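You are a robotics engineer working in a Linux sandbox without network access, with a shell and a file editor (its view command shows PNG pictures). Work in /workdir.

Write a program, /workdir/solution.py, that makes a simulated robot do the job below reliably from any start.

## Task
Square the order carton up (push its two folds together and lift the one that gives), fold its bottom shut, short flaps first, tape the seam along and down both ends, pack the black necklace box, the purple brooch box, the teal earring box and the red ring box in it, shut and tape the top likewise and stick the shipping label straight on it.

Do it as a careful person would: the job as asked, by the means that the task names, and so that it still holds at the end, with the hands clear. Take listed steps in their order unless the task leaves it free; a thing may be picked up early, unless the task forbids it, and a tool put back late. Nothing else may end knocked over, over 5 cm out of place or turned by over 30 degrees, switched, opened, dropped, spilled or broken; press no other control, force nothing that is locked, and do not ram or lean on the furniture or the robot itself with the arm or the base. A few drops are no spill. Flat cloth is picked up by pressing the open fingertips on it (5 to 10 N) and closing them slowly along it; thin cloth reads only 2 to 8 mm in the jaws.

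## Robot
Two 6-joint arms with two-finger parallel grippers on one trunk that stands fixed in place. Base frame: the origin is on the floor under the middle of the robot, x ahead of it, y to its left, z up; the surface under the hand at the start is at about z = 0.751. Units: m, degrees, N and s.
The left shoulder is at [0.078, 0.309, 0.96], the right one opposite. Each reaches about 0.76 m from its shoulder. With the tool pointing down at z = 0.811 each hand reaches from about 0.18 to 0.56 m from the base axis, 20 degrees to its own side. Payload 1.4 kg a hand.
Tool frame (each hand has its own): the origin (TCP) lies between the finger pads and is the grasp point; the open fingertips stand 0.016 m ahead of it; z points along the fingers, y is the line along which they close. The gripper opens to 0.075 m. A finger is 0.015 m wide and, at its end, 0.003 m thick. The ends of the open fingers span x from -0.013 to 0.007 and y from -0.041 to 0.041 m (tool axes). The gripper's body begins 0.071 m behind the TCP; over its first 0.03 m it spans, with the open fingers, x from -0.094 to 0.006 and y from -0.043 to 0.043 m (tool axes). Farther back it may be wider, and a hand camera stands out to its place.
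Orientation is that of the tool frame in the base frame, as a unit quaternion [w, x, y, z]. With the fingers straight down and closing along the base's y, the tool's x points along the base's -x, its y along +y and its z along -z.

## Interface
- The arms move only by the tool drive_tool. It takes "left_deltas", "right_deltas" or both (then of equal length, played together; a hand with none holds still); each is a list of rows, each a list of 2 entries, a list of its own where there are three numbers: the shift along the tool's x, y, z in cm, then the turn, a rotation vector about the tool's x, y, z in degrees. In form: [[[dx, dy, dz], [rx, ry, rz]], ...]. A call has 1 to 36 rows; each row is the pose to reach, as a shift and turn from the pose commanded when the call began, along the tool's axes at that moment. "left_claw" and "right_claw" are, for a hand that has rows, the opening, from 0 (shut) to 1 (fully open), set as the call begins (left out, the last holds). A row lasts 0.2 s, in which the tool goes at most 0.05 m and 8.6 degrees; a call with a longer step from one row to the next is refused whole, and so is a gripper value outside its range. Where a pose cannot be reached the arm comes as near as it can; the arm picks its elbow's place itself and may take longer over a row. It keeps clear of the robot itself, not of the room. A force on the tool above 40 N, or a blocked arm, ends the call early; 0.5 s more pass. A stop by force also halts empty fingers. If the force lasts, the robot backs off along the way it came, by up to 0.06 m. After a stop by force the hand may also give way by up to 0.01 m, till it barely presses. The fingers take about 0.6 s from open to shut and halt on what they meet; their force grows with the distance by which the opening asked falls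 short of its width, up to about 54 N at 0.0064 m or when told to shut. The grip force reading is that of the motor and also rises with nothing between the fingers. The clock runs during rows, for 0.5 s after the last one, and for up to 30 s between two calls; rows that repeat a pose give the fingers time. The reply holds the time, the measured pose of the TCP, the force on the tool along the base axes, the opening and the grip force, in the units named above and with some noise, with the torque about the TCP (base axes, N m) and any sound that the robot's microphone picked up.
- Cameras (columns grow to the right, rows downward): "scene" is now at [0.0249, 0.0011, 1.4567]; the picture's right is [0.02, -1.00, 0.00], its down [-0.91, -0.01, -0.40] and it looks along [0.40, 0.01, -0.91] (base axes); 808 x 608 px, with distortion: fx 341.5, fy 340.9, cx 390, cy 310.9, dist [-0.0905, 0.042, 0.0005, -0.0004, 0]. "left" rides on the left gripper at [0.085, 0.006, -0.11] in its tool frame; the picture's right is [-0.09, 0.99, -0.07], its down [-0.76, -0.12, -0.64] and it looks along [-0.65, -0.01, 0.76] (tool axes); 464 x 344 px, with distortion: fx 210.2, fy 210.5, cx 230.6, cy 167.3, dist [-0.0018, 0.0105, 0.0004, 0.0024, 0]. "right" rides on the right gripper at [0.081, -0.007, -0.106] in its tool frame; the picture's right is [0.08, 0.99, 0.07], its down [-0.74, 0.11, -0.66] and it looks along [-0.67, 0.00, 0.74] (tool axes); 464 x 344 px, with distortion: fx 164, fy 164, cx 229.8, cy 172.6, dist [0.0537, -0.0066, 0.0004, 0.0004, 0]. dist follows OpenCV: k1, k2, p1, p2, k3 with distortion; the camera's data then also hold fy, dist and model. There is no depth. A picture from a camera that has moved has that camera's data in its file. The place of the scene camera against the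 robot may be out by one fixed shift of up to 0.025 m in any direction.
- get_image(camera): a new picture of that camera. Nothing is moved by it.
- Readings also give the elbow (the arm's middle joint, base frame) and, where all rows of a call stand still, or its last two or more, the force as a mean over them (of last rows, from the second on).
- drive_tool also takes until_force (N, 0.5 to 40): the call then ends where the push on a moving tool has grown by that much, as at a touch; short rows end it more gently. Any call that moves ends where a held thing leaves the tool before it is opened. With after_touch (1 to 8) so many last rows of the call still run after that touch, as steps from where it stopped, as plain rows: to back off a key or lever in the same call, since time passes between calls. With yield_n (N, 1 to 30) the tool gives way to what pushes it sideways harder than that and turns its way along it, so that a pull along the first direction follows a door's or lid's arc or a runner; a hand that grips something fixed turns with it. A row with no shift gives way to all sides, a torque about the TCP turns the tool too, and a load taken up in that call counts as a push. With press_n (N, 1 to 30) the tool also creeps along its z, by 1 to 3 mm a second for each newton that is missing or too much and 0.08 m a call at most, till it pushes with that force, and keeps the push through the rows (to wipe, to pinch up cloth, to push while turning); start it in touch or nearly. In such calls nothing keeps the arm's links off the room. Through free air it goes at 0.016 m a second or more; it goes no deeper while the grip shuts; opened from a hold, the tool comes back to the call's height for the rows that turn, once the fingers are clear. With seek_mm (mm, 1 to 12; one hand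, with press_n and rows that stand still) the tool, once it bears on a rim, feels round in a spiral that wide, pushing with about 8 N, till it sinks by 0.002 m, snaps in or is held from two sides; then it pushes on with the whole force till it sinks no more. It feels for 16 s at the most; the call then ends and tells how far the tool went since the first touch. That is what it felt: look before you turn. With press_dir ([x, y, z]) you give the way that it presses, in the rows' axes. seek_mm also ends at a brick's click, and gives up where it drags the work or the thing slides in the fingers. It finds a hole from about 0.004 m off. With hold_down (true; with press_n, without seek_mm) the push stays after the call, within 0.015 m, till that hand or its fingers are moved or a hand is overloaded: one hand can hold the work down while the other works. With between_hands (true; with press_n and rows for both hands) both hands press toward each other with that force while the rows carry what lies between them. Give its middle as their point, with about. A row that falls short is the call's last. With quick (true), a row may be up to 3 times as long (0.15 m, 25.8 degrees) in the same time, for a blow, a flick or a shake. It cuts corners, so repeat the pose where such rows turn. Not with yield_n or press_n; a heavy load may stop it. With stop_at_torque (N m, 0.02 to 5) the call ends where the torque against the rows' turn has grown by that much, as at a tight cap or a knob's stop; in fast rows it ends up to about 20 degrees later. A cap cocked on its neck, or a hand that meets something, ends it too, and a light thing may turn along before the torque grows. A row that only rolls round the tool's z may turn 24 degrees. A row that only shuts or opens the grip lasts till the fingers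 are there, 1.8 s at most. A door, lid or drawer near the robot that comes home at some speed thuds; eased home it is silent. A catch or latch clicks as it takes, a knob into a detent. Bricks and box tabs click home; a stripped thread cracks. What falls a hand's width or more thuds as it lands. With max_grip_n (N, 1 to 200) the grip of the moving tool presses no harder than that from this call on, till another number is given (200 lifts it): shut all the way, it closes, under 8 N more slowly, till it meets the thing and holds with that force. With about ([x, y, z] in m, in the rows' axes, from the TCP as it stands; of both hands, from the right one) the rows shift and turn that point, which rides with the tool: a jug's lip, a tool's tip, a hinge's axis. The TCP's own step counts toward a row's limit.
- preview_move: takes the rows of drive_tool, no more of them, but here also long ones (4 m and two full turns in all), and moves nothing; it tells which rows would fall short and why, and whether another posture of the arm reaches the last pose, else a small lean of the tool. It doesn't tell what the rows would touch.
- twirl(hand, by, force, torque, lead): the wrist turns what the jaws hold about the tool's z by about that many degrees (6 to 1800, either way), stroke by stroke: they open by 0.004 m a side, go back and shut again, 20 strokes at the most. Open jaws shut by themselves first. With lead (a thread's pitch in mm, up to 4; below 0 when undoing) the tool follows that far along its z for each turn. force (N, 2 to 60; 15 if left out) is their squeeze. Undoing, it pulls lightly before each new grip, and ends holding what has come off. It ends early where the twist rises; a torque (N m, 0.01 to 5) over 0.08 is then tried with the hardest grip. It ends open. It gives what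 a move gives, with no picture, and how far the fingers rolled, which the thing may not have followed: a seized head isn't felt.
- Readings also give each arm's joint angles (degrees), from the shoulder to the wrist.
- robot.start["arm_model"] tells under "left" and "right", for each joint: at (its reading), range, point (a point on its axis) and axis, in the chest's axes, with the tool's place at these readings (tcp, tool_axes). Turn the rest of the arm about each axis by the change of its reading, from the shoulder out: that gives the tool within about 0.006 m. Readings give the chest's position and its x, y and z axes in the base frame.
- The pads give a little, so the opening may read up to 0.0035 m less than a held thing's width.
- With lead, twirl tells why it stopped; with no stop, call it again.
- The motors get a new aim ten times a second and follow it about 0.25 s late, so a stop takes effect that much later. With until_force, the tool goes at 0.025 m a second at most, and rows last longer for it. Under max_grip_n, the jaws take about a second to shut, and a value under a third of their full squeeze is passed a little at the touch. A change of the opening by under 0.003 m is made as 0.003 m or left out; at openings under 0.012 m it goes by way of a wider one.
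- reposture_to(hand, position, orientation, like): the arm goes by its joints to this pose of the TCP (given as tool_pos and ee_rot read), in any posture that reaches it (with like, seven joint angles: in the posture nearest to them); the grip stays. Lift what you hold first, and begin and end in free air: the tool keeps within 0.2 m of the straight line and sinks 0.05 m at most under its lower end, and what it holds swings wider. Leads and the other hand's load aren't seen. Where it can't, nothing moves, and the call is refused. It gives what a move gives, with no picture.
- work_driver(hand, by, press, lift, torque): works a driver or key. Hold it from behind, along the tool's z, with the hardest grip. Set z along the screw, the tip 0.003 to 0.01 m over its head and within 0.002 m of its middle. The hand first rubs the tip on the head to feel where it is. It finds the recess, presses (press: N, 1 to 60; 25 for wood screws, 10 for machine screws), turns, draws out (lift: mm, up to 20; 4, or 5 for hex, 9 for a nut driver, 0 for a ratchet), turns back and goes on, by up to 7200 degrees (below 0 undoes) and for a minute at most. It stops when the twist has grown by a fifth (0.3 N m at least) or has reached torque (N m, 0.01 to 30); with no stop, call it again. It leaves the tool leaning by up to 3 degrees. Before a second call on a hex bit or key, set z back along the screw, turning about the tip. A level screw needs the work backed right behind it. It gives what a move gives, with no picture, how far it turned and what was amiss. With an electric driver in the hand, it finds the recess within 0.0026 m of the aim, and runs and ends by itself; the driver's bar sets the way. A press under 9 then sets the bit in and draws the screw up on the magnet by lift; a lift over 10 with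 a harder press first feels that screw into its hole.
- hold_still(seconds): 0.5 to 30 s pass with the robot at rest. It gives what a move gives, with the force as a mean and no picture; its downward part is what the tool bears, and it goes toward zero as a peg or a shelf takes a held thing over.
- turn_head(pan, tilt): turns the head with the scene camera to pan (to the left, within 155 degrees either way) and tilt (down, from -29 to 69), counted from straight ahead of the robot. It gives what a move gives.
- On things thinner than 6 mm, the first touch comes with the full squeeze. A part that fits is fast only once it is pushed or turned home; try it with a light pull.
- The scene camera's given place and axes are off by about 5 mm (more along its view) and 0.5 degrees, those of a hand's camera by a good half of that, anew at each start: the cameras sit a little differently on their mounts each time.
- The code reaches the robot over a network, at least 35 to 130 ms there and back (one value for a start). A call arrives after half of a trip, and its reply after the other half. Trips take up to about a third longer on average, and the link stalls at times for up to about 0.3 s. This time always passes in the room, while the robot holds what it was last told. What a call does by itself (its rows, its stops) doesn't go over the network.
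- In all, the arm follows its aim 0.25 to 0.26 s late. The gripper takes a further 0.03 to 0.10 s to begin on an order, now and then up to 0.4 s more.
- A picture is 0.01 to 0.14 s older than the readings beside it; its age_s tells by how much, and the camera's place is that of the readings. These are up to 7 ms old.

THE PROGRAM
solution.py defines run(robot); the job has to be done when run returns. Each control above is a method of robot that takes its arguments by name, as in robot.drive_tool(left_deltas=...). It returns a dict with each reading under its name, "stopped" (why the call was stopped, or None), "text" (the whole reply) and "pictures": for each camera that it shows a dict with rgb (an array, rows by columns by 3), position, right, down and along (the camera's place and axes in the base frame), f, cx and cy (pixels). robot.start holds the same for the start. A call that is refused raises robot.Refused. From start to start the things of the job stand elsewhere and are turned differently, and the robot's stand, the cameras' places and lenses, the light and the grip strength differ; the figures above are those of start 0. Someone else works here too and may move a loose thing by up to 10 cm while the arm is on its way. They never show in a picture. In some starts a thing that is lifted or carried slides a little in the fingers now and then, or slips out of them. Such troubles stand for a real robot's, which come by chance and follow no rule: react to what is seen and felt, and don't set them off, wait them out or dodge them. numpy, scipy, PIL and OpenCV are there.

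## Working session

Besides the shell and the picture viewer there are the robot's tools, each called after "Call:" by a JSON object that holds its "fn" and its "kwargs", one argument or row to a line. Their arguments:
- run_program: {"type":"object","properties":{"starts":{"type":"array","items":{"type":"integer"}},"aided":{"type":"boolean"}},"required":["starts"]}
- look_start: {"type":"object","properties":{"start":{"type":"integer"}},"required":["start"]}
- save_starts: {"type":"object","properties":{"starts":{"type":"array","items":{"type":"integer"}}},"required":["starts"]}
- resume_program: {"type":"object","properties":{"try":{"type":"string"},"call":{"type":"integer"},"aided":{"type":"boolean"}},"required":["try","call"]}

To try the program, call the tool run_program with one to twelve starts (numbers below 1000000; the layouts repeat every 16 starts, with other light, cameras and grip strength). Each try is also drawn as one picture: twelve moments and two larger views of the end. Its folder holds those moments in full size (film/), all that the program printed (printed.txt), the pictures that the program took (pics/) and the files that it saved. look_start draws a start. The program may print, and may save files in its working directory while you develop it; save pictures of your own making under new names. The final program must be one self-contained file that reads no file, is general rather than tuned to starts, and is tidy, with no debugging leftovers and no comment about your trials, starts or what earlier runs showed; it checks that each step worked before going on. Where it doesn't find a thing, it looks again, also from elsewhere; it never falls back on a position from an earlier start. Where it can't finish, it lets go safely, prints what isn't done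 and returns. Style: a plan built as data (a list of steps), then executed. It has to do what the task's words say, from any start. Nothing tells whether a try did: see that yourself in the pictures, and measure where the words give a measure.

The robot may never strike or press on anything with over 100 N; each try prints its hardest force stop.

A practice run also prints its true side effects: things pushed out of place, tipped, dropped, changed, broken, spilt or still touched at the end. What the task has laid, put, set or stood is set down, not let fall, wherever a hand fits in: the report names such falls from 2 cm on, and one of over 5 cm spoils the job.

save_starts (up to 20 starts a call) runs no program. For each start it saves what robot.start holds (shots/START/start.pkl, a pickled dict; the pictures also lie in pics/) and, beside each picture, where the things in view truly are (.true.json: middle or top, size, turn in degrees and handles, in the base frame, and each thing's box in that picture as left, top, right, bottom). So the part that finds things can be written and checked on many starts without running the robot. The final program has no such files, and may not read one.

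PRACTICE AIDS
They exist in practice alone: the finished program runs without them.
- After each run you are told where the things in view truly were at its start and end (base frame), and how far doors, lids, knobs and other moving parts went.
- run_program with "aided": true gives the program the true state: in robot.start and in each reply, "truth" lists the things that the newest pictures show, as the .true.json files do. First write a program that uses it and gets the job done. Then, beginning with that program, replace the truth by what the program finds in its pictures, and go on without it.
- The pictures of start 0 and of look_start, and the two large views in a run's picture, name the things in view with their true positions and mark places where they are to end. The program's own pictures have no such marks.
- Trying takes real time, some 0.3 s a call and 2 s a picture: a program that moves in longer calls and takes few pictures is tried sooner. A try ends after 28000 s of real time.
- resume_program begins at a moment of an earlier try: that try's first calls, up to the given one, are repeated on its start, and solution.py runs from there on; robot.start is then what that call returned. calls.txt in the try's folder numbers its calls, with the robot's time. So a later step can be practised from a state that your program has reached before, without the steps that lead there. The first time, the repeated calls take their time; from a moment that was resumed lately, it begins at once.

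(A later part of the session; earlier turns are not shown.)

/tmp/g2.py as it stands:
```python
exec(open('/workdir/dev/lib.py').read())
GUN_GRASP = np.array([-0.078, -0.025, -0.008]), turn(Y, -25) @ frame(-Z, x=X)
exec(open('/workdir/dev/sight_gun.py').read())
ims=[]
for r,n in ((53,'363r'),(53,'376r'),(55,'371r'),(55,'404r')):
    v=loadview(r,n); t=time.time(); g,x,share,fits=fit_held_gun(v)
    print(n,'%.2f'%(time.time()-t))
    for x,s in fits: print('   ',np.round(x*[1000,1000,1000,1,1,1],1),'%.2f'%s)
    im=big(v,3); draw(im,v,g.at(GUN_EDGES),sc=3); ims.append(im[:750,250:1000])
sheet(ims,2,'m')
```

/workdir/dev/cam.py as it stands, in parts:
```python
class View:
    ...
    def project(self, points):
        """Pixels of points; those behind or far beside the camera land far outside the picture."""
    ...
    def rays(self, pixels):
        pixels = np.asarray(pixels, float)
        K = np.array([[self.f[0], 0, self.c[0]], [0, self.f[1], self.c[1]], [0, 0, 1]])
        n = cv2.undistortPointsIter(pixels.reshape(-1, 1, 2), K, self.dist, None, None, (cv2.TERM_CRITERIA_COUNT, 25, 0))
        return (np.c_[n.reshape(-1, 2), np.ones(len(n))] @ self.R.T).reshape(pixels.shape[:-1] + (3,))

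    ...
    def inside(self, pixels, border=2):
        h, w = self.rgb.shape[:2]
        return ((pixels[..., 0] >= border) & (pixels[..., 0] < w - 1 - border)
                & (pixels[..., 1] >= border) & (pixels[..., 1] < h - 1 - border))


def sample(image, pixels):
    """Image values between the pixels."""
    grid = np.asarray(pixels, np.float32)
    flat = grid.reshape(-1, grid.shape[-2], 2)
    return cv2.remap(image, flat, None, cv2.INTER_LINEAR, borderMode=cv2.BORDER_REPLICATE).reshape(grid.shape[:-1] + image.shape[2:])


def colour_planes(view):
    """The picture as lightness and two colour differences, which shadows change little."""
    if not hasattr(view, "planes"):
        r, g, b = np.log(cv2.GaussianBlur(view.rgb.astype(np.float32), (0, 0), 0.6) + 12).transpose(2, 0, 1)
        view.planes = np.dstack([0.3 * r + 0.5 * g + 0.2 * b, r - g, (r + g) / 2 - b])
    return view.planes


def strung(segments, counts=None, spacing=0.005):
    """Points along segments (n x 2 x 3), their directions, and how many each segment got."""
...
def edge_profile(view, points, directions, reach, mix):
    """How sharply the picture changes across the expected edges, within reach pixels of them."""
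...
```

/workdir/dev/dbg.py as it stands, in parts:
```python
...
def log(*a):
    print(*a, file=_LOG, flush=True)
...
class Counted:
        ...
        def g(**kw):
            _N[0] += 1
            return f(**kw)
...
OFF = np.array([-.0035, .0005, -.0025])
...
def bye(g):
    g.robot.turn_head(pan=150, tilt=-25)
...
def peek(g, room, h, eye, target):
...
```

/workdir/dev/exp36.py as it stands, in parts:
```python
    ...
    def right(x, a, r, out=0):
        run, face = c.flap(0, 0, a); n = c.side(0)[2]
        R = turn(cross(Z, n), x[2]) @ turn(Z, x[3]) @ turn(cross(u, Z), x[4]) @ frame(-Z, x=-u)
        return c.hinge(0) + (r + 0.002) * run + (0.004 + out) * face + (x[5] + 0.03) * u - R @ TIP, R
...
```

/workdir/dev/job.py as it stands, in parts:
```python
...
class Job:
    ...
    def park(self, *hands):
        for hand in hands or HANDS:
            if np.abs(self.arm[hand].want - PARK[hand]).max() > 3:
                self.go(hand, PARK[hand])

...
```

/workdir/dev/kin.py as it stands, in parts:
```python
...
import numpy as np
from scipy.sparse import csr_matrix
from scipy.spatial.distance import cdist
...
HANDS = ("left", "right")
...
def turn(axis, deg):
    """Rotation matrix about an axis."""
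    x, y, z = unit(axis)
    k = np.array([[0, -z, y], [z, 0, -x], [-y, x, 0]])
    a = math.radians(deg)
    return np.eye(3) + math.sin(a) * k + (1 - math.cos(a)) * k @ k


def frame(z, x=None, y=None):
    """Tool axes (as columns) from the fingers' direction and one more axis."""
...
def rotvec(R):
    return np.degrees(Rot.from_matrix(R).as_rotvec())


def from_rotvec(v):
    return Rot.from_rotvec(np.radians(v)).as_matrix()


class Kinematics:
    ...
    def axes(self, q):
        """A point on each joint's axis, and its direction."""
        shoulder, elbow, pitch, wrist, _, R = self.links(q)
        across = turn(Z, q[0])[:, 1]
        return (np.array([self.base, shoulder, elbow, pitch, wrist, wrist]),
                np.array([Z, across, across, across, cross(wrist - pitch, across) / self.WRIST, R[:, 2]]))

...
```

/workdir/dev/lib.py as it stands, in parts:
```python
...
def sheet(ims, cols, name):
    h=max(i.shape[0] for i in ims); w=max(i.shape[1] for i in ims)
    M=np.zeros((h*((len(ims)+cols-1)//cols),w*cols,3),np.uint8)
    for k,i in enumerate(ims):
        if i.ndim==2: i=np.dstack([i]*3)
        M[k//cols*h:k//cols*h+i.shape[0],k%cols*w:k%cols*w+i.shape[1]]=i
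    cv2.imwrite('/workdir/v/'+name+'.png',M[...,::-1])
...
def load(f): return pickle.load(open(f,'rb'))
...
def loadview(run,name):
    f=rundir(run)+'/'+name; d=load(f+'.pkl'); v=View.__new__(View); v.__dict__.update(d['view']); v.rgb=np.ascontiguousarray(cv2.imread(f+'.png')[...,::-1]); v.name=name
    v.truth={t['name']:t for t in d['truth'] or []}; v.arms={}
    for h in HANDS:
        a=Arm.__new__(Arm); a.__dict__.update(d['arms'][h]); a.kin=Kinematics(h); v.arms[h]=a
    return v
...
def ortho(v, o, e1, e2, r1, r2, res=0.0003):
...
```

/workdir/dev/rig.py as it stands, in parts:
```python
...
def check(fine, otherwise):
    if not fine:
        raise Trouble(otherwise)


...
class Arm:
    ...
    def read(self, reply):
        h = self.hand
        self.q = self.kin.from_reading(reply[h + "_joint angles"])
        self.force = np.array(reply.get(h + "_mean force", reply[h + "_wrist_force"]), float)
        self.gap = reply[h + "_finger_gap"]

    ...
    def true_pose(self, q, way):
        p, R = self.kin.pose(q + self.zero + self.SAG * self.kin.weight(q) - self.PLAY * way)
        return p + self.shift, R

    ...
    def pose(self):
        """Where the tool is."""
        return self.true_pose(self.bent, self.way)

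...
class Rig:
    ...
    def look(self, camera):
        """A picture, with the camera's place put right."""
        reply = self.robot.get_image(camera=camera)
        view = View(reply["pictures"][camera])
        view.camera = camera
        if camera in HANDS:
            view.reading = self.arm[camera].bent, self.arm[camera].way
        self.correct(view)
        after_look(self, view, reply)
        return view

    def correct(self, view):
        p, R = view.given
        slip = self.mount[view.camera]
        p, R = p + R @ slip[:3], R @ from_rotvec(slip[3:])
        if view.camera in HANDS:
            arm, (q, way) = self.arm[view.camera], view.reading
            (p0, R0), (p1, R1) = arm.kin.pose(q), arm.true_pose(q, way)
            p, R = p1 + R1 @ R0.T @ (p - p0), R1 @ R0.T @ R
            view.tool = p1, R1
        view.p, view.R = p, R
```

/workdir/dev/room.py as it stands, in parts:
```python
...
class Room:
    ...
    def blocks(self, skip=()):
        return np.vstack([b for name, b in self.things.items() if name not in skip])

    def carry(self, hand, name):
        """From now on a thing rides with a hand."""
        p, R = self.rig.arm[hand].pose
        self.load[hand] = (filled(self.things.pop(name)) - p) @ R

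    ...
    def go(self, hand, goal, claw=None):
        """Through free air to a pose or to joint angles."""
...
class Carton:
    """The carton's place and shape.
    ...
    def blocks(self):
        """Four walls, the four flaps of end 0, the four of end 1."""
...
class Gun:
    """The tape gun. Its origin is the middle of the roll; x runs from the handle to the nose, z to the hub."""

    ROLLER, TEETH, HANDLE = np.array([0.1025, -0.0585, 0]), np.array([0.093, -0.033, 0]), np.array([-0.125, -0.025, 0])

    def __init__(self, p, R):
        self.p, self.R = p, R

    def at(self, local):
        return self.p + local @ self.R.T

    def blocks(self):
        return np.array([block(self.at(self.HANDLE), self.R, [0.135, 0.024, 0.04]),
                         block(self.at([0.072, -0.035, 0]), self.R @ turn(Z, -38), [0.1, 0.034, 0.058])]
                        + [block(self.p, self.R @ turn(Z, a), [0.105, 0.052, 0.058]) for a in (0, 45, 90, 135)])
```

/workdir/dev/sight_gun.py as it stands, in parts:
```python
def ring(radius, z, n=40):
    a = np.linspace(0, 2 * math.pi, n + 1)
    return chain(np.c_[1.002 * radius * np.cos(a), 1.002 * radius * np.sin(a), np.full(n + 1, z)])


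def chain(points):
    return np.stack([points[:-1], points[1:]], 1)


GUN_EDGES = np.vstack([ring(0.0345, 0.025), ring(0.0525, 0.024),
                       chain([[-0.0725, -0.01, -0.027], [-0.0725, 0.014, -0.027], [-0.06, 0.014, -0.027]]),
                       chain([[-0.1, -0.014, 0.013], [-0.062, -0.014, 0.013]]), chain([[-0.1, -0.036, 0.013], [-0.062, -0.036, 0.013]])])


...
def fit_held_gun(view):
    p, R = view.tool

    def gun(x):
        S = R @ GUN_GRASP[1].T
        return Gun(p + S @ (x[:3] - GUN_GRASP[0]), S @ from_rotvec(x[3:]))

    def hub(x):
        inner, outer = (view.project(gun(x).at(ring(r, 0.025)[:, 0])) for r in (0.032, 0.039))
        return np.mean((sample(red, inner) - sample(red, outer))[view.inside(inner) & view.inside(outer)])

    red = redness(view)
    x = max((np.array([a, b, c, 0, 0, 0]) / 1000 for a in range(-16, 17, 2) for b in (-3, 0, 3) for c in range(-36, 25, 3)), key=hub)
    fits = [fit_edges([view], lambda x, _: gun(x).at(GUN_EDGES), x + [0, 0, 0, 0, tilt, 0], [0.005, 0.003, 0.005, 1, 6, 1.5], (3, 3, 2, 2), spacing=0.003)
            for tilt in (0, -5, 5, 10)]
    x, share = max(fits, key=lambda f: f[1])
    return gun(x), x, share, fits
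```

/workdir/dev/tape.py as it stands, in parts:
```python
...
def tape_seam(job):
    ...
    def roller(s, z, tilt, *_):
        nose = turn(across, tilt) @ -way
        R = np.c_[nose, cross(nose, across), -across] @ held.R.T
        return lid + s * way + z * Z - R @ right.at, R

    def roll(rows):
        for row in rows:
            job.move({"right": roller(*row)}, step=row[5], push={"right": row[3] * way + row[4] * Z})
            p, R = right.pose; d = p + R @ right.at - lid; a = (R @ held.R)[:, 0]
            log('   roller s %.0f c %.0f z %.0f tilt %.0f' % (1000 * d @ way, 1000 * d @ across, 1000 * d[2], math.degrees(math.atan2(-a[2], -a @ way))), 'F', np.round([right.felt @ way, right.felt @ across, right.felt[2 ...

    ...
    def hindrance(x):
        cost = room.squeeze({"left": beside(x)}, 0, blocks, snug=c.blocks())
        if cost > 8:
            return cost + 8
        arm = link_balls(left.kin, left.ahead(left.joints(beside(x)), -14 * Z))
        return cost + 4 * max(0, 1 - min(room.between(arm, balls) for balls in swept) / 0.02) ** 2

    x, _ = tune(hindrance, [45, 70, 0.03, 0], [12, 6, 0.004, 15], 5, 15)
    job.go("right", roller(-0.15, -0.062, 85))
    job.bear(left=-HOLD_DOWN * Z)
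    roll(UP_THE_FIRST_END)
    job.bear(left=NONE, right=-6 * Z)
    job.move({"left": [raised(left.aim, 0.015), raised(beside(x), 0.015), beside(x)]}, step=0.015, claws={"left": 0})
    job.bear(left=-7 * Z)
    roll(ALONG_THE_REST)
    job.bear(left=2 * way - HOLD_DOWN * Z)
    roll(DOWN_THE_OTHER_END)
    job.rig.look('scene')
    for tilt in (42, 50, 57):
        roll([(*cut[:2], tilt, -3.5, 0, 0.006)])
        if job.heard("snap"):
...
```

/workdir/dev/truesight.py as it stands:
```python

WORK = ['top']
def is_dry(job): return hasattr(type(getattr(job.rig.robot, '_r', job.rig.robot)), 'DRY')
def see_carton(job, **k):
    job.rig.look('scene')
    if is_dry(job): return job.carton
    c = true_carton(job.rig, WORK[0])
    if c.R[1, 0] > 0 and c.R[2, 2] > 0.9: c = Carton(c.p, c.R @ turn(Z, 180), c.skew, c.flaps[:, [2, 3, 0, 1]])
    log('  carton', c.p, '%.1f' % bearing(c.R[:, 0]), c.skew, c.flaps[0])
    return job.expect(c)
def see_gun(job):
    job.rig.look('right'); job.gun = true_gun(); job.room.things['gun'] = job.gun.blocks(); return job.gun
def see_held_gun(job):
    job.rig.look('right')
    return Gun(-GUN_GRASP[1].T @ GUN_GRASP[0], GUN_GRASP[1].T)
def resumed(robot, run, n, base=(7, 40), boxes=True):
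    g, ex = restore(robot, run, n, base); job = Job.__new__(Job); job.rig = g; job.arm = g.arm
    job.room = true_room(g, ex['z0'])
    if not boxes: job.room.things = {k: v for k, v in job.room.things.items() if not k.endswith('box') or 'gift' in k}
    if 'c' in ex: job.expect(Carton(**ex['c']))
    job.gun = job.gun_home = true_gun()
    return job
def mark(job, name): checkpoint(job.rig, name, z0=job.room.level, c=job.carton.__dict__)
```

View /workdir/v/m.png

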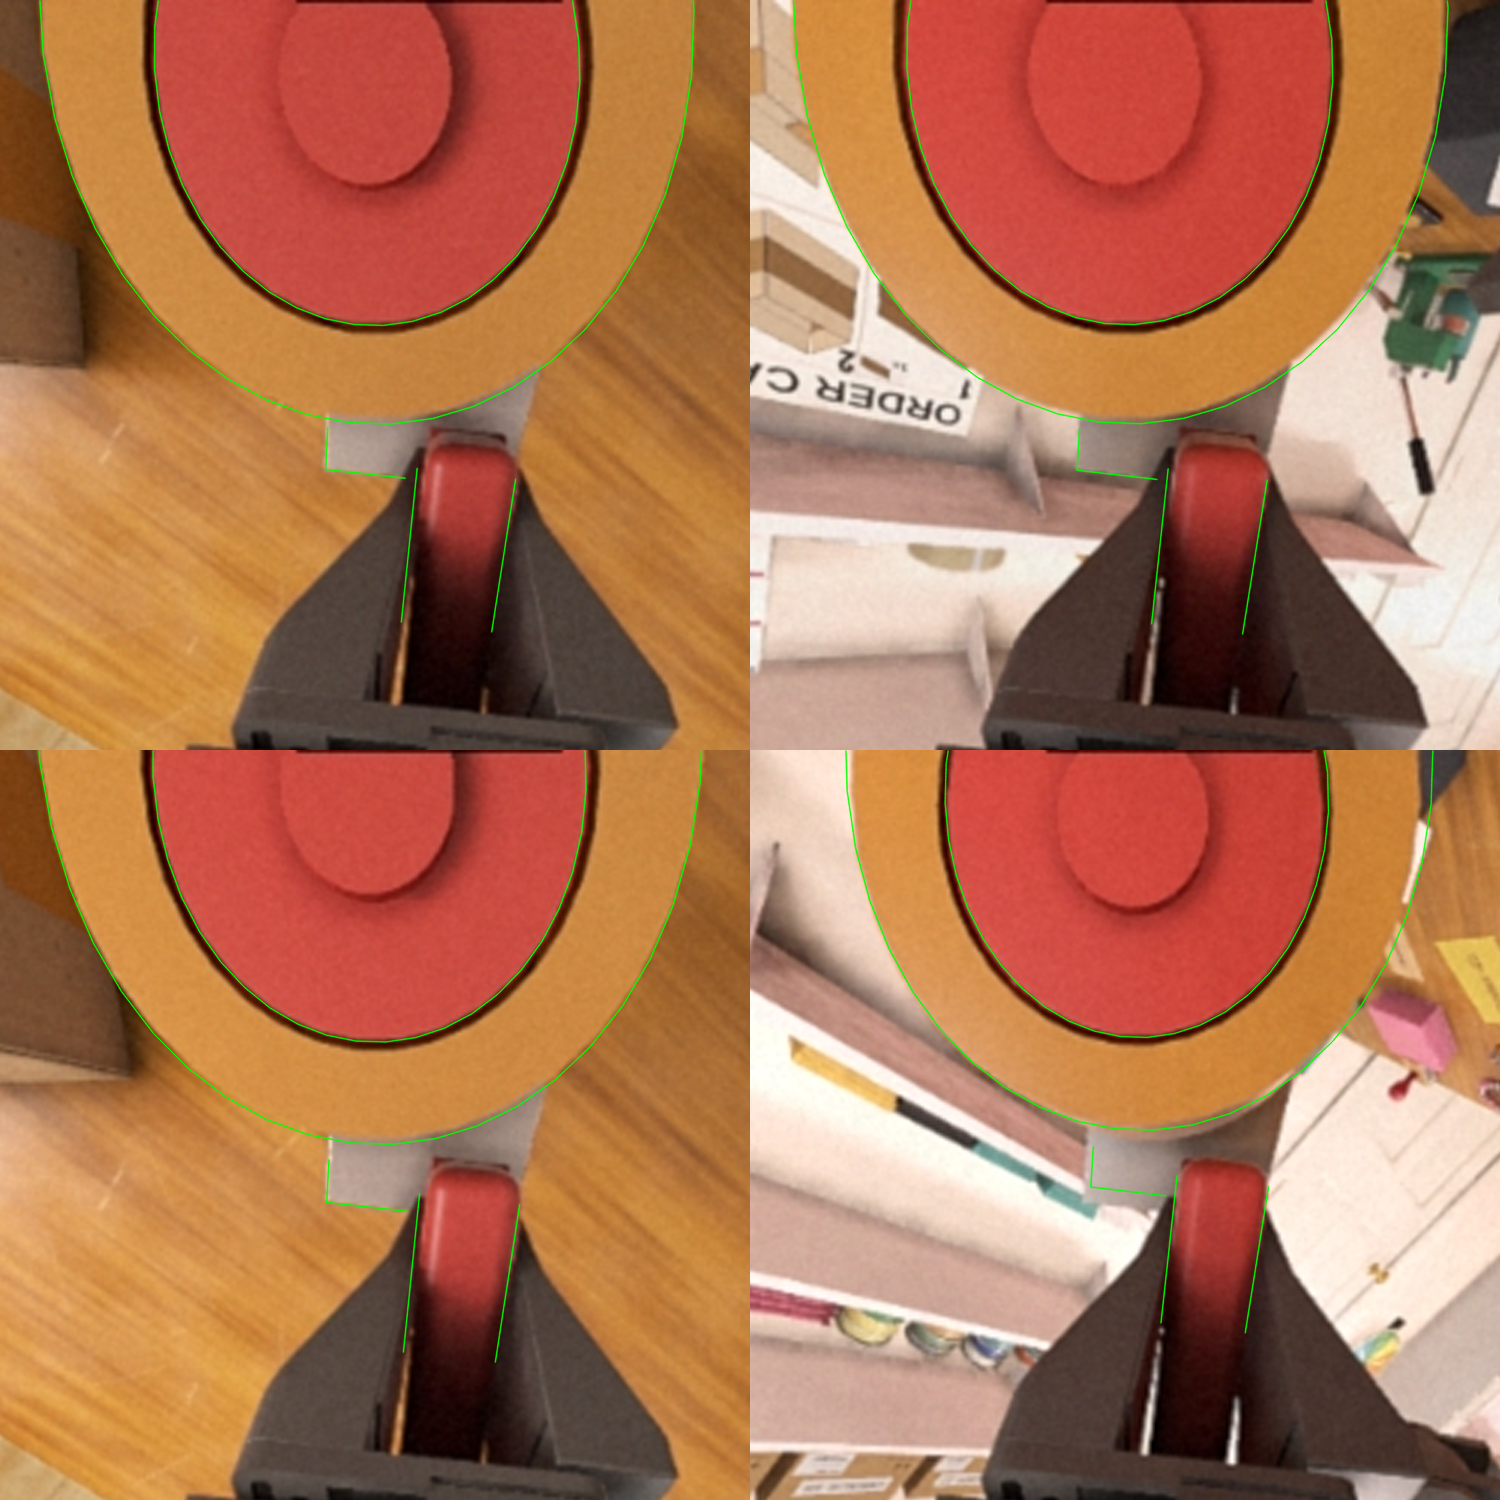

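```bash
cd /workdir && python3 - <<'E'
s=open('dev/rig.py').read()
s=s.replace("view.reading = self.arm[camera].bent, self.arm[camera].way","view.reading = self.arm[camera].q, self.arm[camera].bent, self.arm[camera].way")
s=s.replace("arm, (q, way) = self.arm[view.camera], view.reading\n            (p0, R0), (p1, R1) = arm.kin.pose(q), arm.true_pose(q, way)","arm, (q, bent, way) = self.arm[view.camera], view.reading\n            (p0, R0), (p1, R1) = arm.kin.pose(q), arm.true_pose(bent, way)")
open('dev/rig.py','w').write(s)
s=open('dev/lib.py').read()
s=s.replace("    return v\ndef viewnames","""    if v.camera in HANDS and len(v.reading)==2:
        a=v.arms[v.camera]; (p0,R0),(pq,Rq),(p1,R1)=a.kin.pose(v.reading[0]),a.kin.pose(a.q),v.tool
        p=p0+R0@R1.T@(v.p-p1); R=R0@R1.T@v.R; v.p=p1+R1@Rq.T@(p-pq); v.R=R1@Rq.T@R
    return v
def viewnames""")
open('dev/lib.py','w').write(s)
s=open('dev/sight_gun.py').read()
s=s.replace("ring(0.0345, 0.025), ring(0.0525, 0.024)","ring(0.0343, 0.025), ring(0.0363, 0.025), ring(0.0525, 0.024)")
s=s.replace("return Gun(p + S @ (x[:3] - GUN_GRASP[0]), S @ from_rotvec(x[3:]))","T = S @ from_rotvec(x[3:])\n        return Gun(p + S @ (x[:3] - GUN_GRASP[0] + 0.025 * Z) - 0.025 * T[:, 2], T)")
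s=s.replace(""",
                       chain([[-0.1, -0.014, 0.013], [-0.062, -0.014, 0.013]]), chain([[-0.1, -0.036, 0.013], [-0.062, -0.036, 0.013]])])""","])")
s=s.replace("for tilt in (0, -5, 5, 10)","for tilt in (0, -4, 4, 8, 12)")
open('dev/sight_gun.py','w').write(s)
E
python3 /tmp/g2.py
```

```text
363r 0.23
    [-5.   2.4  1.  -0.3 -0.5  0.6] 0.53
    [-5.5  1.8 -0.6  0.  -1.2 -0.1] 0.53
    [-5.2  2.7  1.9 -0.   5.   0.1] 0.42
    [-5.2  2.7  0.7  0.   7.5  0.1] 0.40
    [-5.2  2.6 -0.1 -0.1 10.1  0.1] 0.41
376r 0.21
    [-4.5  0.4 -2.7 -0.4  0.2 -0.1] 0.63
    [-4.7  0.6 -2.1 -0.1 -4.6 -0.4] 0.68
    [-4.5  0.5 -3.  -0.1  0.4  0. ] 0.63
    [-3.9  0.1 -2.4 -0.1  7.2  0.5] 0.55
    [-3.9  0.1 -2.3 -0.1  7.3  0.4] 0.54
371r 0.22
    [ 0.5  2.8  0.8 -0.4 -0.2  0.6] 0.52
    [ 0.6  1.7 -0.2  0.5 -6.1 -0.7] 0.64
    [ 0.5  2.6 -0.4 -0.7  5.   0.9] 0.53
    [ 0.6  2.6  0.2  0.   6.9 -0.2] 0.51
    [ 0.4  2.7 -0.4 -0.   8.7 -0.1] 0.45
404r 0.22
    [  3.7   0.7 -17.5   0.    1.8  -0.7] 0.70
    [  3.7   0.8 -17.4   0.1   0.8  -0.7] 0.73
    [  3.5   0.5 -18.1   0.2   5.2  -0.4] 0.67
    [  3.5   0.5 -18.2   0.2   5.2  -0.3] 0.67
    [  3.9   0.4 -17.6  -0.2   8.6  -0.1] 0.62
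```

```bash
cd /workdir && cat > /tmp/g3.py <<'E'
exec(open('/workdir/dev/lib.py').read())
from scipy.optimize import least_squares
GUN_GRASP = np.array([-0.078, -0.025, -0.008]), turn(Y, -25) @ frame(-Z, x=X)
exec(open('/workdir/dev/sight_gun.py').read())
for r,n in ((53,'363r'),(53,'376r'),(55,'371r'),(55,'404r')):
    v=loadview(r,n); g,x,share,fits=fit_held_gun(v)
    rad=np.arange(0.032,0.0391,0.0001); a=np.linspace(0,2*np.pi,180,endpoint=False)
    px=v.project(g.at(np.stack([np.outer(np.cos(a),rad),np.outer(np.sin(a),rad),np.full((180,len(rad)),0.025)],-1)))
    px=px[v.inside(px,4).all(1)]
    L=sample(cv2.GaussianBlur(v.rgb[...,0].astype(np.float32),(0,0),0.7),px)
    w=np.maximum(0,(np.minimum(L[:,0],L[:,-1])*0.6+L.min(1)*0.4)[:,None]-L)
    pts=(px*w[...,None]).sum(1)/w.sum(1)[:,None]
    S=v.tool[1]@GUN_GRASP[1].T; rays=v.rays(pts)@S; cam=(v.p-v.tool[0])@S+GUN_GRASP[0]
    print(n,len(pts))
    for tilt in range(-6,13,2):
        T=turn(Y,tilt); d=rays@T; q=-d[:,:2]/d[:,2:]
        c=np.linalg.lstsq(np.c_[2*q,np.ones(len(q))],(q**2).sum(1),rcond=None)[0]; rr=math.sqrt(c[2]+c[:2]@c[:2]); H=0.0353/rr
        hub=cam+T@np.r_[c[:2],-1]*H
        gg=Gun(v.tool[0]+S@(hub-GUN_GRASP[0]-0.025*T[:,2]),S@T)
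        P,D,_=strung(gg.at(GUN_EDGES[-2:]),spacing=0.002); e=edge_profile(v,P,D,1,(1,2,2))[3][:,2].mean()
        print('  ',tilt,'rms %.3f mm'%(1000*H*np.std(np.linalg.norm(q-c[:2],axis=1))),np.round(1000*(hub-0.025*Z),1),'plate %.2f'%e)
E
python3 /tmp/g3.py
```

```text
363r 102
   -6 rms 0.185 mm [-5.4  1.  -1.5] plate 0.08
   -4 rms 0.129 mm [-5.3  0.9 -1.6] plate 0.11
   -2 rms 0.076 mm [-5.2  0.9 -1.7] plate 0.33
   0 rms 0.054 mm [-5.2  0.8 -1.8] plate 0.66
   2 rms 0.102 mm [-5.3  0.8 -1.9] plate 0.31
   4 rms 0.174 mm [-5.3  0.7 -1.9] plate 0.22
   6 rms 0.257 mm [-5.4  0.6 -2. ] plate 0.18
   8 rms 0.348 mm [-5.6  0.6 -2.1] plate 0.14
   10 rms 0.447 mm [-5.7  0.5 -2.1] plate 0.13
   12 rms 0.556 mm [-5.9  0.4 -2.1] plate 0.10
376r 104
   -6 rms 0.200 mm [-5.1  0.5 -1.7] plate 0.07
   -4 rms 0.141 mm [-5.1  0.4 -1.8] plate 0.08
   -2 rms 0.082 mm [-5.   0.4 -1.9] plate 0.08
   0 rms 0.045 mm [-5.   0.3 -2. ] plate 0.23
   2 rms 0.087 mm [-5.   0.3 -2.1] plate 0.12
   4 rms 0.161 mm [-5.1  0.2 -2.2] plate 0.10
   6 rms 0.245 mm [-5.2  0.1 -2.3] plate 0.07
   8 rms 0.338 mm [-5.3  0.1 -2.3] plate 0.06
   10 rms 0.438 mm [-5.5  0.  -2.3] plate 0.06
   12 rms 0.547 mm [-5.7 -0.1 -2.3] plate 0.05
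371r 94
   -6 rms 0.172 mm [ 0.4  1.4 -1.4] plate 0.08
   -4 rms 0.123 mm [ 0.4  1.3 -1.6] plate 0.11
   -2 rms 0.074 mm [ 0.4  1.3 -1.9] plate 0.24
   0 rms 0.039 mm [ 0.4  1.2 -2.2] plate 0.66
   2 rms 0.069 mm [ 0.3  1.2 -2.5] plate 0.34
   4 rms 0.131 mm [ 0.2  1.1 -2.8] plate 0.21
   6 rms 0.202 mm [ 0.1  1.1 -3.1] plate 0.19
   8 rms 0.280 mm [-0.1  1.  -3.3] plate 0.14
   10 rms 0.367 mm [-0.4  1.  -3.6] plate 0.09
   12 rms 0.461 mm [-0.6  0.9 -3.8] plate 0.08
404r 104
   -6 rms 0.382 mm [  3.2   0.5 -15.6] plate 0.02
   -4 rms 0.326 mm [  3.3   0.5 -15.8] plate 0.03
   -2 rms 0.266 mm [  3.2   0.4 -15.9] plate 0.04
   0 rms 0.201 mm [  3.2   0.4 -16. ] plate 0.05
   2 rms 0.131 mm [  3.1   0.3 -16.2] plate 0.07
   4 rms 0.061 mm [  3.    0.3 -16.3] plate 0.19
   6 rms 0.055 mm [  2.8   0.2 -16.4] plate 0.14
   8 rms 0.139 mm [  2.6   0.1 -16.4] plate 0.14
   10 rms 0.239 mm [  2.4   0.1 -16.5] plate 0.12
   12 rms 0.350 mm [  2.1   0.  -16.5] plate 0.08
```

```bash
cd /workdir && sed -i 's/px=px\[v.inside(px,4).all(1)\]/px=px[v.inside(px,4).all(1)\&(px[:,0,1]>v.c[1]-165*v.f[1]\/235)]; print(v.f)/; s/range(-6,13,2)/range(-4,11,2)/' /tmp/g3.py && python3 /tmp/g3.py; python3 - <<'E'
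import pickle,numpy as np,glob
o=[]
for f in sorted(glob.glob('/workdir/shots/*/start.pkl')):
    s=pickle.load(open(f,'rb')); p=s['pictures']['right']; a=np.array(p['along']); o.append((round(p['f']),round(np.degrees(np.arctan2(a[0],-a[2]))),round(p['cy'])))
print(o)
E
```

```text
[177.4 176.9]
363r 72
   -4 rms 0.056 mm [-5.3  0.8 -0.5] plate 0.12
   -2 rms 0.043 mm [-5.2  0.8 -1.1] plate 0.35
   0 rms 0.042 mm [-5.2  0.8 -1.8] plate 0.66
   2 rms 0.057 mm [-5.3  0.8 -2.5] plate 0.31
   4 rms 0.080 mm [-5.3  0.8 -3.2] plate 0.22
   6 rms 0.108 mm [-5.5  0.8 -4. ] plate 0.19
   8 rms 0.139 mm [-5.6  0.8 -4.8] plate 0.15
   10 rms 0.173 mm [-5.8  0.8 -5.6] plate 0.15
[177.4 176.9]
376r 75
   -4 rms 0.061 mm [-5.   0.4 -0.7] plate 0.08
   -2 rms 0.046 mm [-5.   0.3 -1.3] plate 0.09
   0 rms 0.041 mm [-5.   0.3 -2. ] plate 0.23
   2 rms 0.051 mm [-5.   0.3 -2.7] plate 0.12
   4 rms 0.071 mm [-5.1  0.3 -3.5] plate 0.13
   6 rms 0.097 mm [-5.2  0.3 -4.2] plate 0.07
   8 rms 0.127 mm [-5.4  0.3 -5. ] plate 0.05
   10 rms 0.161 mm [-5.6  0.3 -5.9] plate 0.06
[177.4 176.9]
371r 63
   -4 rms 0.042 mm [ 0.4  1.2 -0.2] plate 0.12
   -2 rms 0.034 mm [ 0.4  1.2 -1.1] plate 0.27
   0 rms 0.031 mm [ 0.4  1.2 -2.1] plate 0.66
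   2 rms 0.037 mm [ 0.4  1.2 -3.1] plate 0.36
   4 rms 0.050 mm [ 0.3  1.2 -4.2] plate 0.20
   6 rms 0.066 mm [ 0.2  1.3 -5.4] plate 0.20
   8 rms 0.086 mm [ 0.1  1.3 -6.5] plate 0.16
   10 rms 0.107 mm [-0.1  1.4 -7.8] plate 0.11
[177.4 176.9]
404r 68
   -4 rms 0.088 mm [  3.    0.2 -11.9] plate 0.04
   -2 rms 0.075 mm [  3.1   0.2 -12.8] plate 0.06
   0 rms 0.061 mm [  3.1   0.2 -13.7] plate 0.06
   2 rms 0.049 mm [  3.    0.2 -14.7] plate 0.08
   4 rms 0.039 mm [  2.9   0.2 -15.8] plate 0.20
   6 rms 0.036 mm [  2.8   0.3 -16.9] plate 0.15
   8 rms 0.046 mm [  2.7   0.3 -18.1] plate 0.13
   10 rms 0.065 mm [  2.5   0.4 -19.3] plate 0.13
[(164, 42, 173), (206, 35, 176), (191, 37, 182), (184, 40, 173), (220, 42, 181), (204, 43, 181), (168, 33, 170), (196, 42, 172), (199, 40, 172), (197, 33, 172), (187, 34, 176), (182, 42, 169), (209, 43, 162), (188, 36, 174), (212, 35, 167), (178, 42, 167), (186, 39, 170), (209, 41, 171), (181, 41, 166), (214, 39, 167), (199, 36, 168), (204, 36, 166), (207, 39, 172), (223, 41, 175), (177, 41, 176), (172, 38, 169), (216, 37, 182), (209, 38, 175), (178, 40, 169), (199, 37, 170), (187, 35, 173), (187, 40, 173), (199, 35, 162), (209, 36, 172), (232, 39, 171), (217, 42, 171)]
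```

```bash
cd /workdir && head -20 dev/kin.py && cat > dev/sight_gun.py <<'E'


def circle(radius, z, n=90):
    """Points round the z axis; given several radii, rows of points along spokes."""
    a = np.linspace(0, 2 * math.pi, n, endpoint=False)
    x, y = np.multiply.outer(np.cos(a), radius), np.multiply.outer(np.sin(a), radius)
    return np.stack([x, y, np.full(x.shape, z)], -1)


def redness(view):
    return colour_planes(view) @ np.float32([0, 1, -0.6])


def hub_contrast(view, red, gun):
    """How much redder the picture is on the gun's hub than round it."""
    spokes = view.project(gun.at(circle(np.array([0.032, 0.039]), Gun.HUB[2], 40)))
    spokes = spokes[view.inside(spokes).all(1)]
    return np.mean(sample(red, spokes) @ [1, -1]) if len(spokes) > 8 else 0.0


def fit_hub(view, model, x, spread):
    """Move a model gun onto the dark groove round its hub. Returns it and how far the groove is from round."""
    red = cv2.GaussianBlur(view.rgb[..., 0].astype(np.float32), (0, 0), 0.7)
    for reach in (0.004, 0.003):
        spokes = view.project(model(x).at(circle(Gun.GROOVE + np.linspace(-reach, reach, 61), Gun.HUB[2], 180)))
        spokes = spokes[view.inside(spokes, 4).all(1)]
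        if len(spokes) < 30:
            return model(x), 1.0
        light = sample(red, spokes)
        dark = np.maximum(1e-3, (0.6 * np.minimum(light[:, 0], light[:, -1]) + 0.4 * light.min(1))[:, None] - light)
        rays = view.rays((spokes * dark[..., None]).sum(1) / dark.sum(1)[:, None])

        def misses(x):
            gun = model(x)
            eye, d = (view.p - gun.at(Gun.HUB)) @ gun.R, rays @ gun.R
            return np.linalg.norm(eye - d * (eye[2] / d[:, 2:]), axis=1) - Gun.GROOVE

        x = least_squares(lambda y: np.r_[misses(y) / 0.0001, 0.3 * y / spread], x, x_scale=spread, loss="soft_l1").x
    return model(x), np.median(np.abs(misses(x)))


def see_held_gun(job):
    """The gun's place in the right hand's axes."""
    view = job.rig.look("right")
    (p, R), red = view.tool, redness(view)

    def model(x):
        S = R @ GUN_GRASP[1].T
        return Gun(p + S @ (x[:3] - GUN_GRASP[0]), S @ turn(Y, x[3]))

    guesses = [np.array([a, 0, c, 0]) / 1000 for a in range(-18, 19, 2) for c in range(-39, 28, 3)]
    gun, miss = fit_hub(view, model, max(guesses, key=lambda x: hub_contrast(view, red, model(x))), np.array([0.01, 0.004, 0.015, 6]))
    log('  held', np.round(1000 * ((gun.p - p) @ R @ GUN_GRASP[1].T + GUN_GRASP[0]), 1), rotvec(GUN_GRASP[1] @ R.T @ gun.R), '%.3f mm' % (1000 * miss), '%.2f' % hub_contrast(view, red, gun))
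    check(miss < 0.0003 and hub_contrast(view, red, gun) > 0.2, "the tape gun is not in the hand")
    return Gun((gun.p - p) @ R, R.T @ gun.R)
E
python3 - <<'E'
import re
s=open('/workdir/dev/room.py').read()
s=s.replace("np.array([-0.125, -0.025, 0])\n","np.array([-0.125, -0.025, 0])\n    HUB, GROOVE = np.array([0, 0, 0.025]), 0.035\n")
open('/workdir/dev/room.py','w').write(s)
s=open('/workdir/dev/kin.py').read()
if 'least_squares' not in s: s=s.replace("from scipy.sparse","from scipy.optimize import least_squares\nfrom scipy.sparse",1)
open('/workdir/dev/kin.py','w').write(s)
s=open('/workdir/dev/truesight.py').read()
s=s.replace("""def see_held_gun(job):
    job.rig.look('right')
""","""_shg = see_held_gun
def see_held_gun(job):
    if not is_dry(job): return _shg(job)
""")
open('/workdir/dev/truesight.py','w').write(s)
s=open('/workdir/dev/tape.py').read()
s=s.replace("""    job.go("right", roller(-0.15, -0.062, 85))
""","""    job.go("right", roller(-0.15, -0.062, 85))
    held = see_held_gun(job)
    right.at = held.at(Gun.ROLLER)
    roll([(-0.14, -0.062, 85, 0, 0, 0.015)])
""")
open('/workdir/dev/tape.py','w').write(s)
E
cat > dev/exp38.py <<'E'
def run(robot):
    job = resumed(robot, 55, 370, boxes=False)
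    p, R = job.arm['right'].pose; S = R @ GUN_GRASP[1].T
    job.room.things['gun'] = Gun(p - S @ GUN_GRASP[0], S).blocks(); job.room.carry('right', 'gun')
    R = turn(Z, 34); job.gun_home = Gun(np.array([0.559, -0.454, 0.774]) + OFF + R @ [0.039, 0.008, 0], R)
    try:
      for f, a in ((tape_seam, ()), (put_gun_back, ())):
        t = time.process_time(); f(job, *a); mark(job, f.__name__ + ' %.1f' % (time.process_time() - t))
      c = see_carton(job); u = c.R[:, 0]
      peek(job.rig, job.room, 'right', c.p + 0.2 * u + 0.15 * Z - 0.04 * c.R[:, 1], c.p + 0.1 * u); job.park('right')
      peek(job.rig, job.room, 'left', c.p - 0.22 * u + 0.15 * Z, c.p - 0.1 * u); job.park('left'); mark(job, 'seen')
    except Trouble as e: log('TROUBLE', e)
    bye(job.rig)
E
T=100 ./mk.sh dev/job.py dev/sight_gun.py dev/flaps.py dev/tape.py dev/truesight.py dev/exp38.py | grep -v roller
```

```text
import math

import cv2
import numpy as np
from scipy.sparse import csr_matrix
from scipy.spatial.distance import cdist
from scipy.spatial.transform import Rotation as Rot

X, Y, Z = np.eye(3)
HANDS = ("left", "right")
FULL_GAP = 0.075
TIP = np.array([0.0, 0.0, 0.015])


def cross(a, b):
    return np.array([a[1] * b[2] - a[2] * b[1], a[2] * b[0] - a[0] * b[2], a[0] * b[1] - a[1] * b[0]])


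def unit(v):
    v = np.asarray(v, float)
  tune tape_seam [45 70 0.03 0] 0.0 
  tune peek [0.953 31 84 55 10 -111] 10.6 
peek [   0.953   31.386   83.57    54.739   10.142 -110.747] 10.601958975101205
  tune peek [-38 38 88 26 -28 -55] 2.4 
peek [-37.553  38.156  88.053  25.712 -27.604 -54.974] 2.371582637851642
dry ok: 51 calls, 83 s
```

Call:
{"fn": "resume_program", "kwargs": {
  "try": "055_start3",
  "call": 370,
  "aided": true
}}

```text
start 3: the program ran to its end; ended at 692 s after 55 calls; force stops 0; side effects: none; picture: runs/056_start3/film.png
truly, at the start (base frame, m): order carton middle [0.466, -0.13, 0.746], turned -87.0 degrees; black necklace box middle [0.392, 0.201, 0.759], turned -120.0 degrees; order carton inside top [0.424, -0.132, 0.82], turned -87.0 degrees; purple brooch box middle [0.351, 0.082, 0.761], turned -90.0 degrees; teal earring box middle [0.457, 0.096, 0.76], turned -101.0 degrees; red ring box middle [0.498, 0.204, 0.765], turned -83.0 degrees; shipping label middle [0.595, 0.101, 0.82], turned -95.0 degrees; order carton left bottom flap middle [0.384, -0.101, 0.752], turned to 0.0 degrees (shut 90.0, open 0.0); order carton front bottom flap middle [0.382, -0.133, 0.746], turned to 0.0 degrees (shut 90.0, open 0.0); order carton left wall middle [0.465, -0.097, 0.752], turned to 2.0 degrees (shut 90.0, open 0.0); order carton back bottom flap middle [0.389, -0.278, 0.755], turned to 0.0 degrees (shut 90.0, open 0.0); order carton back wall middle [0.473, -0.274, 0.755], turned to 178.0 degrees (shut 90.0, open 0.0); order carton left top flap middle [0.545, -0.093, 0.752], turned to 0.0 degrees (shut 90.0, open 0.0); order carton front top flap middle [0.55, -0.126, 0.746], turned to 0.0 degrees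 (shut 90.0, open 0.0); order carton back top flap middle [0.557, -0.271, 0.755], turned to 0.0 degrees (shut 90.0, open 0.0); label feeder middle [0.621, 0.098, 0.782], turned -95.0 degrees
truly, at the end (base frame, m): order carton middle [0.412, -0.261, 0.794], turned 132.0 degrees; order carton front top flap middle [0.439, -0.237, 0.841], turned to 90.3 degrees (shut 90.0, open 0.0); order carton left top flap middle [0.513, -0.263, 0.838], turned to 90.0 degrees (shut 90.0, open 0.0); red tape gun middle [0.561, -0.449, 0.774], turned 34.0 degrees; order carton left wall middle [0.538, -0.291, 0.794], turned to 89.7 degrees (shut 90.0, open 0.0); order carton right top flap middle [0.42, -0.16, 0.838], turned to 90.0 degrees (shut 90.0, open 0.0); order carton back top flap middle [0.494, -0.186, 0.841], turned to 90.3 degrees (shut 90.0, open 0.0)
truly, parts that move: order carton left bottom flap turns from 90 (shut) to 0 (open) degrees: 0 at the start, 0 to 90 on the way, 89.8 at the end; order carton front bottom flap turns from 90 (shut) to 0 (open) degrees: 0 at the start, 0 to 90.3 on the way, 90 at the end; order carton left wall turns from 90 (shut) to 0 (open) degrees: 2 at the start, 2 to 89.7 on the way, 89.7 at the end; order carton back bottom flap turns from 90 (shut) to 0 (open) degrees: 0 at the start, 0 to 90.3 on the way, 90 at the end; order carton back wall turns from 90 (shut) to 0 (open) degrees: 178 at the start, 90.3 to 178 on the way, 90.3 at the end; order carton left top flap turns from 90 (shut) to 0 (open) degrees: 0 at the start, -0.5 to 128.5 on the way, 90 at the end; order carton front top flap turns from 90 (shut) to 0 (open) degrees: 0 at the start, 0 to 90.3 on the way, 90.3 at the end; order carton back top flap turns from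 90 (shut) to 0 (open) degrees: 0 at the start, -0.9 to 90.3 on the way, 90.3 at the end
```

```bash
cd /workdir && ./lg 200 170 | grep -E 'carton|CHECK|TROUB|roller|heard|stop|reach|held|PIC' | sed -E 's/ e\[[^]]*\]//; s/ g[0-9.]+ / /'
```

```text
PIC 371r C[0.412,-0.261,0.794] y132 t90 fbf=90 ftf=90 gun[0.561,-0.448,0.871] y34 t1 kbf=90 ktf=90 kw=90 label[0.592,0.126,0.82] y-123 t0 ltf=90 rtf=90 rw=90
  held [-0.1  1.1 -1.1] [0.    0.205 0.   ] 0.031 mm 0.69
PIC 373r gun[0.591,-0.347,0.916] y-34 t91
  held [ 5.7  0.8 -3. ] [-0.     1.445  0.   ] 0.031 mm 0.79
   roller s -137 c -4 z -67 tilt 86 F [-0.1  0.3  0.1]
   roller s -121 c -3 z -65 tilt 85 F [0.  0.3 0.4]
   roller s -121 c -1 z -61 tilt 85 F [ 2.6 -0.1  0.6]
#378 t=608 r[560 -307 971] f[-4 3 2] heard: rip gun[0.572,-0.326,0.929] y-48 t90
   roller s -119 c 0 z -58 tilt 85 F [ 4.8 -0.8  1.6]
#379 t=609 r[560 -307 977] f[-4 3 2] heard: rip gun[0.572,-0.326,0.934] y-47 t90
   roller s -119 c 0 z -52 tilt 85 F [ 4.9 -1.1  1.8]
#380 t=611 r[561 -307 985] f[-4 3 2] heard: snap, rip gun[0.573,-0.326,0.943] y-48 t90
   roller s -119 c 0 z -43 tilt 85 F [ 4.9 -1.2  1.9]
#381 t=612 r[561 -307 1002] f[-4 3 2] heard: rip gun[0.573,-0.326,0.959] y-47 t90
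   roller s -120 c 1 z -27 tilt 85 F [ 4.8 -0.9  1.6]
#382 t=614 r[561 -306 1019] f[-5 3 2] heard: rip gun[0.572,-0.325,0.976] y-46 t90
   roller s -120 c 2 z -10 tilt 85 F [ 5.  -1.6  2.1]
   roller s -120 c -0 z -6 tilt 85 F [ 0.6 -0.6  1.5]
   roller s -123 c 1 z 15 tilt 85 F [ 0.2 -0.5  1.4]
   roller s -93 c 0 z 14 tilt 86 F [ 0.1 -0.1  0.1]
#386 t=619 r[543 -289 1044] f[0 0 -6] heard: rip gun[0.555,-0.306,1.0] y-42 t91
   roller s -94 c 2 z 15 tilt 85 F [ 0.2  0.4 -5.8]
#387 t=623 r[478 -213 1045] f[-1 0 -5] heard: rip, rip, rip gun[0.493,-0.234,1.004] y-43 t91
   roller s -16 c 5 z 16 tilt 79 F [ 0.8 -0.4 -5.1]
#391 t=632 r[326 -50 1000] f[0 0 -5] heard: rip, rip, rip gun[0.358,-0.088,0.983] y-49 t90
   roller s 92 c -3 z 13 tilt 41 F [ 0.6  0.1 -5.4]
   roller s 98 c -2 z 13 tilt 40 F [-0.3  0.8 -1.3]
   roller s 132 c 3 z 10 tilt 37 F [-0.2  0.2  0.2]
   roller s 129 c -0 z -18 tilt 33 F [-0.2 -0.2  0.1]
#396 t=640 r[294 -12 956] f[6 -4 -2] heard: rip gun[0.327,-0.051,0.945] y-48 t90
   roller s 122 c -0 z -13 tilt 33 F [-7.1  1.8 -1.6]
#397 t=643 r[294 -12 900] f[5 -4 -1] heard: rip, snap, rip gun[0.328,-0.051,0.889] y-48 t90
   roller s 122 c 1 z -69 tilt 33 F [-6.4  1.2 -1.2]
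PIC 398s lw=90
   roller s 122 c -0 z -70 tilt 42 F [-4.6  0.9 -1. ]
   roller s 123 c 5 z -63 tilt 50 F [-5.2  1.4 -3.2]
   roller s 125 c 18 z -53 tilt 57 F [-5.6  2.1 -5.2]
   roller s 152 c -2 z -64 tilt 57 F [-0.2 -0.1  0.2]
#405 t=653 r[311 -32 1063] f[0 0 0] heard: snap gun[0.337,-0.061,1.033] y-47 t91
   roller s 162 c 0 z 48 tilt 57 F [-0.  -0.5  0.2]
CHECKPOINT tape_seam 1.1 405
PIC 406r 
  held [ 6.  -0.3 -2.4] [-0.     1.274  0.   ] 0.032 mm 0.71
PIC 413r 
CHECKPOINT put_gun_back 1.3 415
PIC 416s 
  carton [ 0.463 -0.211  0.791] -48.1 90.3 [90.3 90.  90.3 90. ]
PIC 419r 
PIC 423l 
CHECKPOINT seen 424
```

```bash
cd /workdir && python3 - <<'E'
exec(open('/workdir/dev/lib.py').read())
c=Carton(np.array([0.463,-0.211,0.791]),turn(Z,-48.1),90); u,w=c.R[:,0],c.R[:,1]
a=loadview(56,'419r'); b=loadview(56,'423l'); s=loadview(56,'416s'); a0=loadview(55,'416r'); b0=loadview(55,'420l')
ims=[ortho(a0,c.p+0.1065*u,w,Z,(-.08,.08),(-.06,.06)),ortho(b0,c.p-0.1065*u,-w,Z,(-.08,.08),(-.06,.06)),ortho(s,c.p+0.051*Z,u,w,(-.12,.12),(-.09,.09),0.00045),ortho(a,c.p+0.1065*u,w,Z,(-.08,.08),(-.06,.06)),ortho(b,c.p-0.1065*u,-w,Z,(-.08,.08),(-.06,.06)),b.rgb[::-1,::-1]]
sheet(ims,3,'m')
E
```

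```text
(no output)
```

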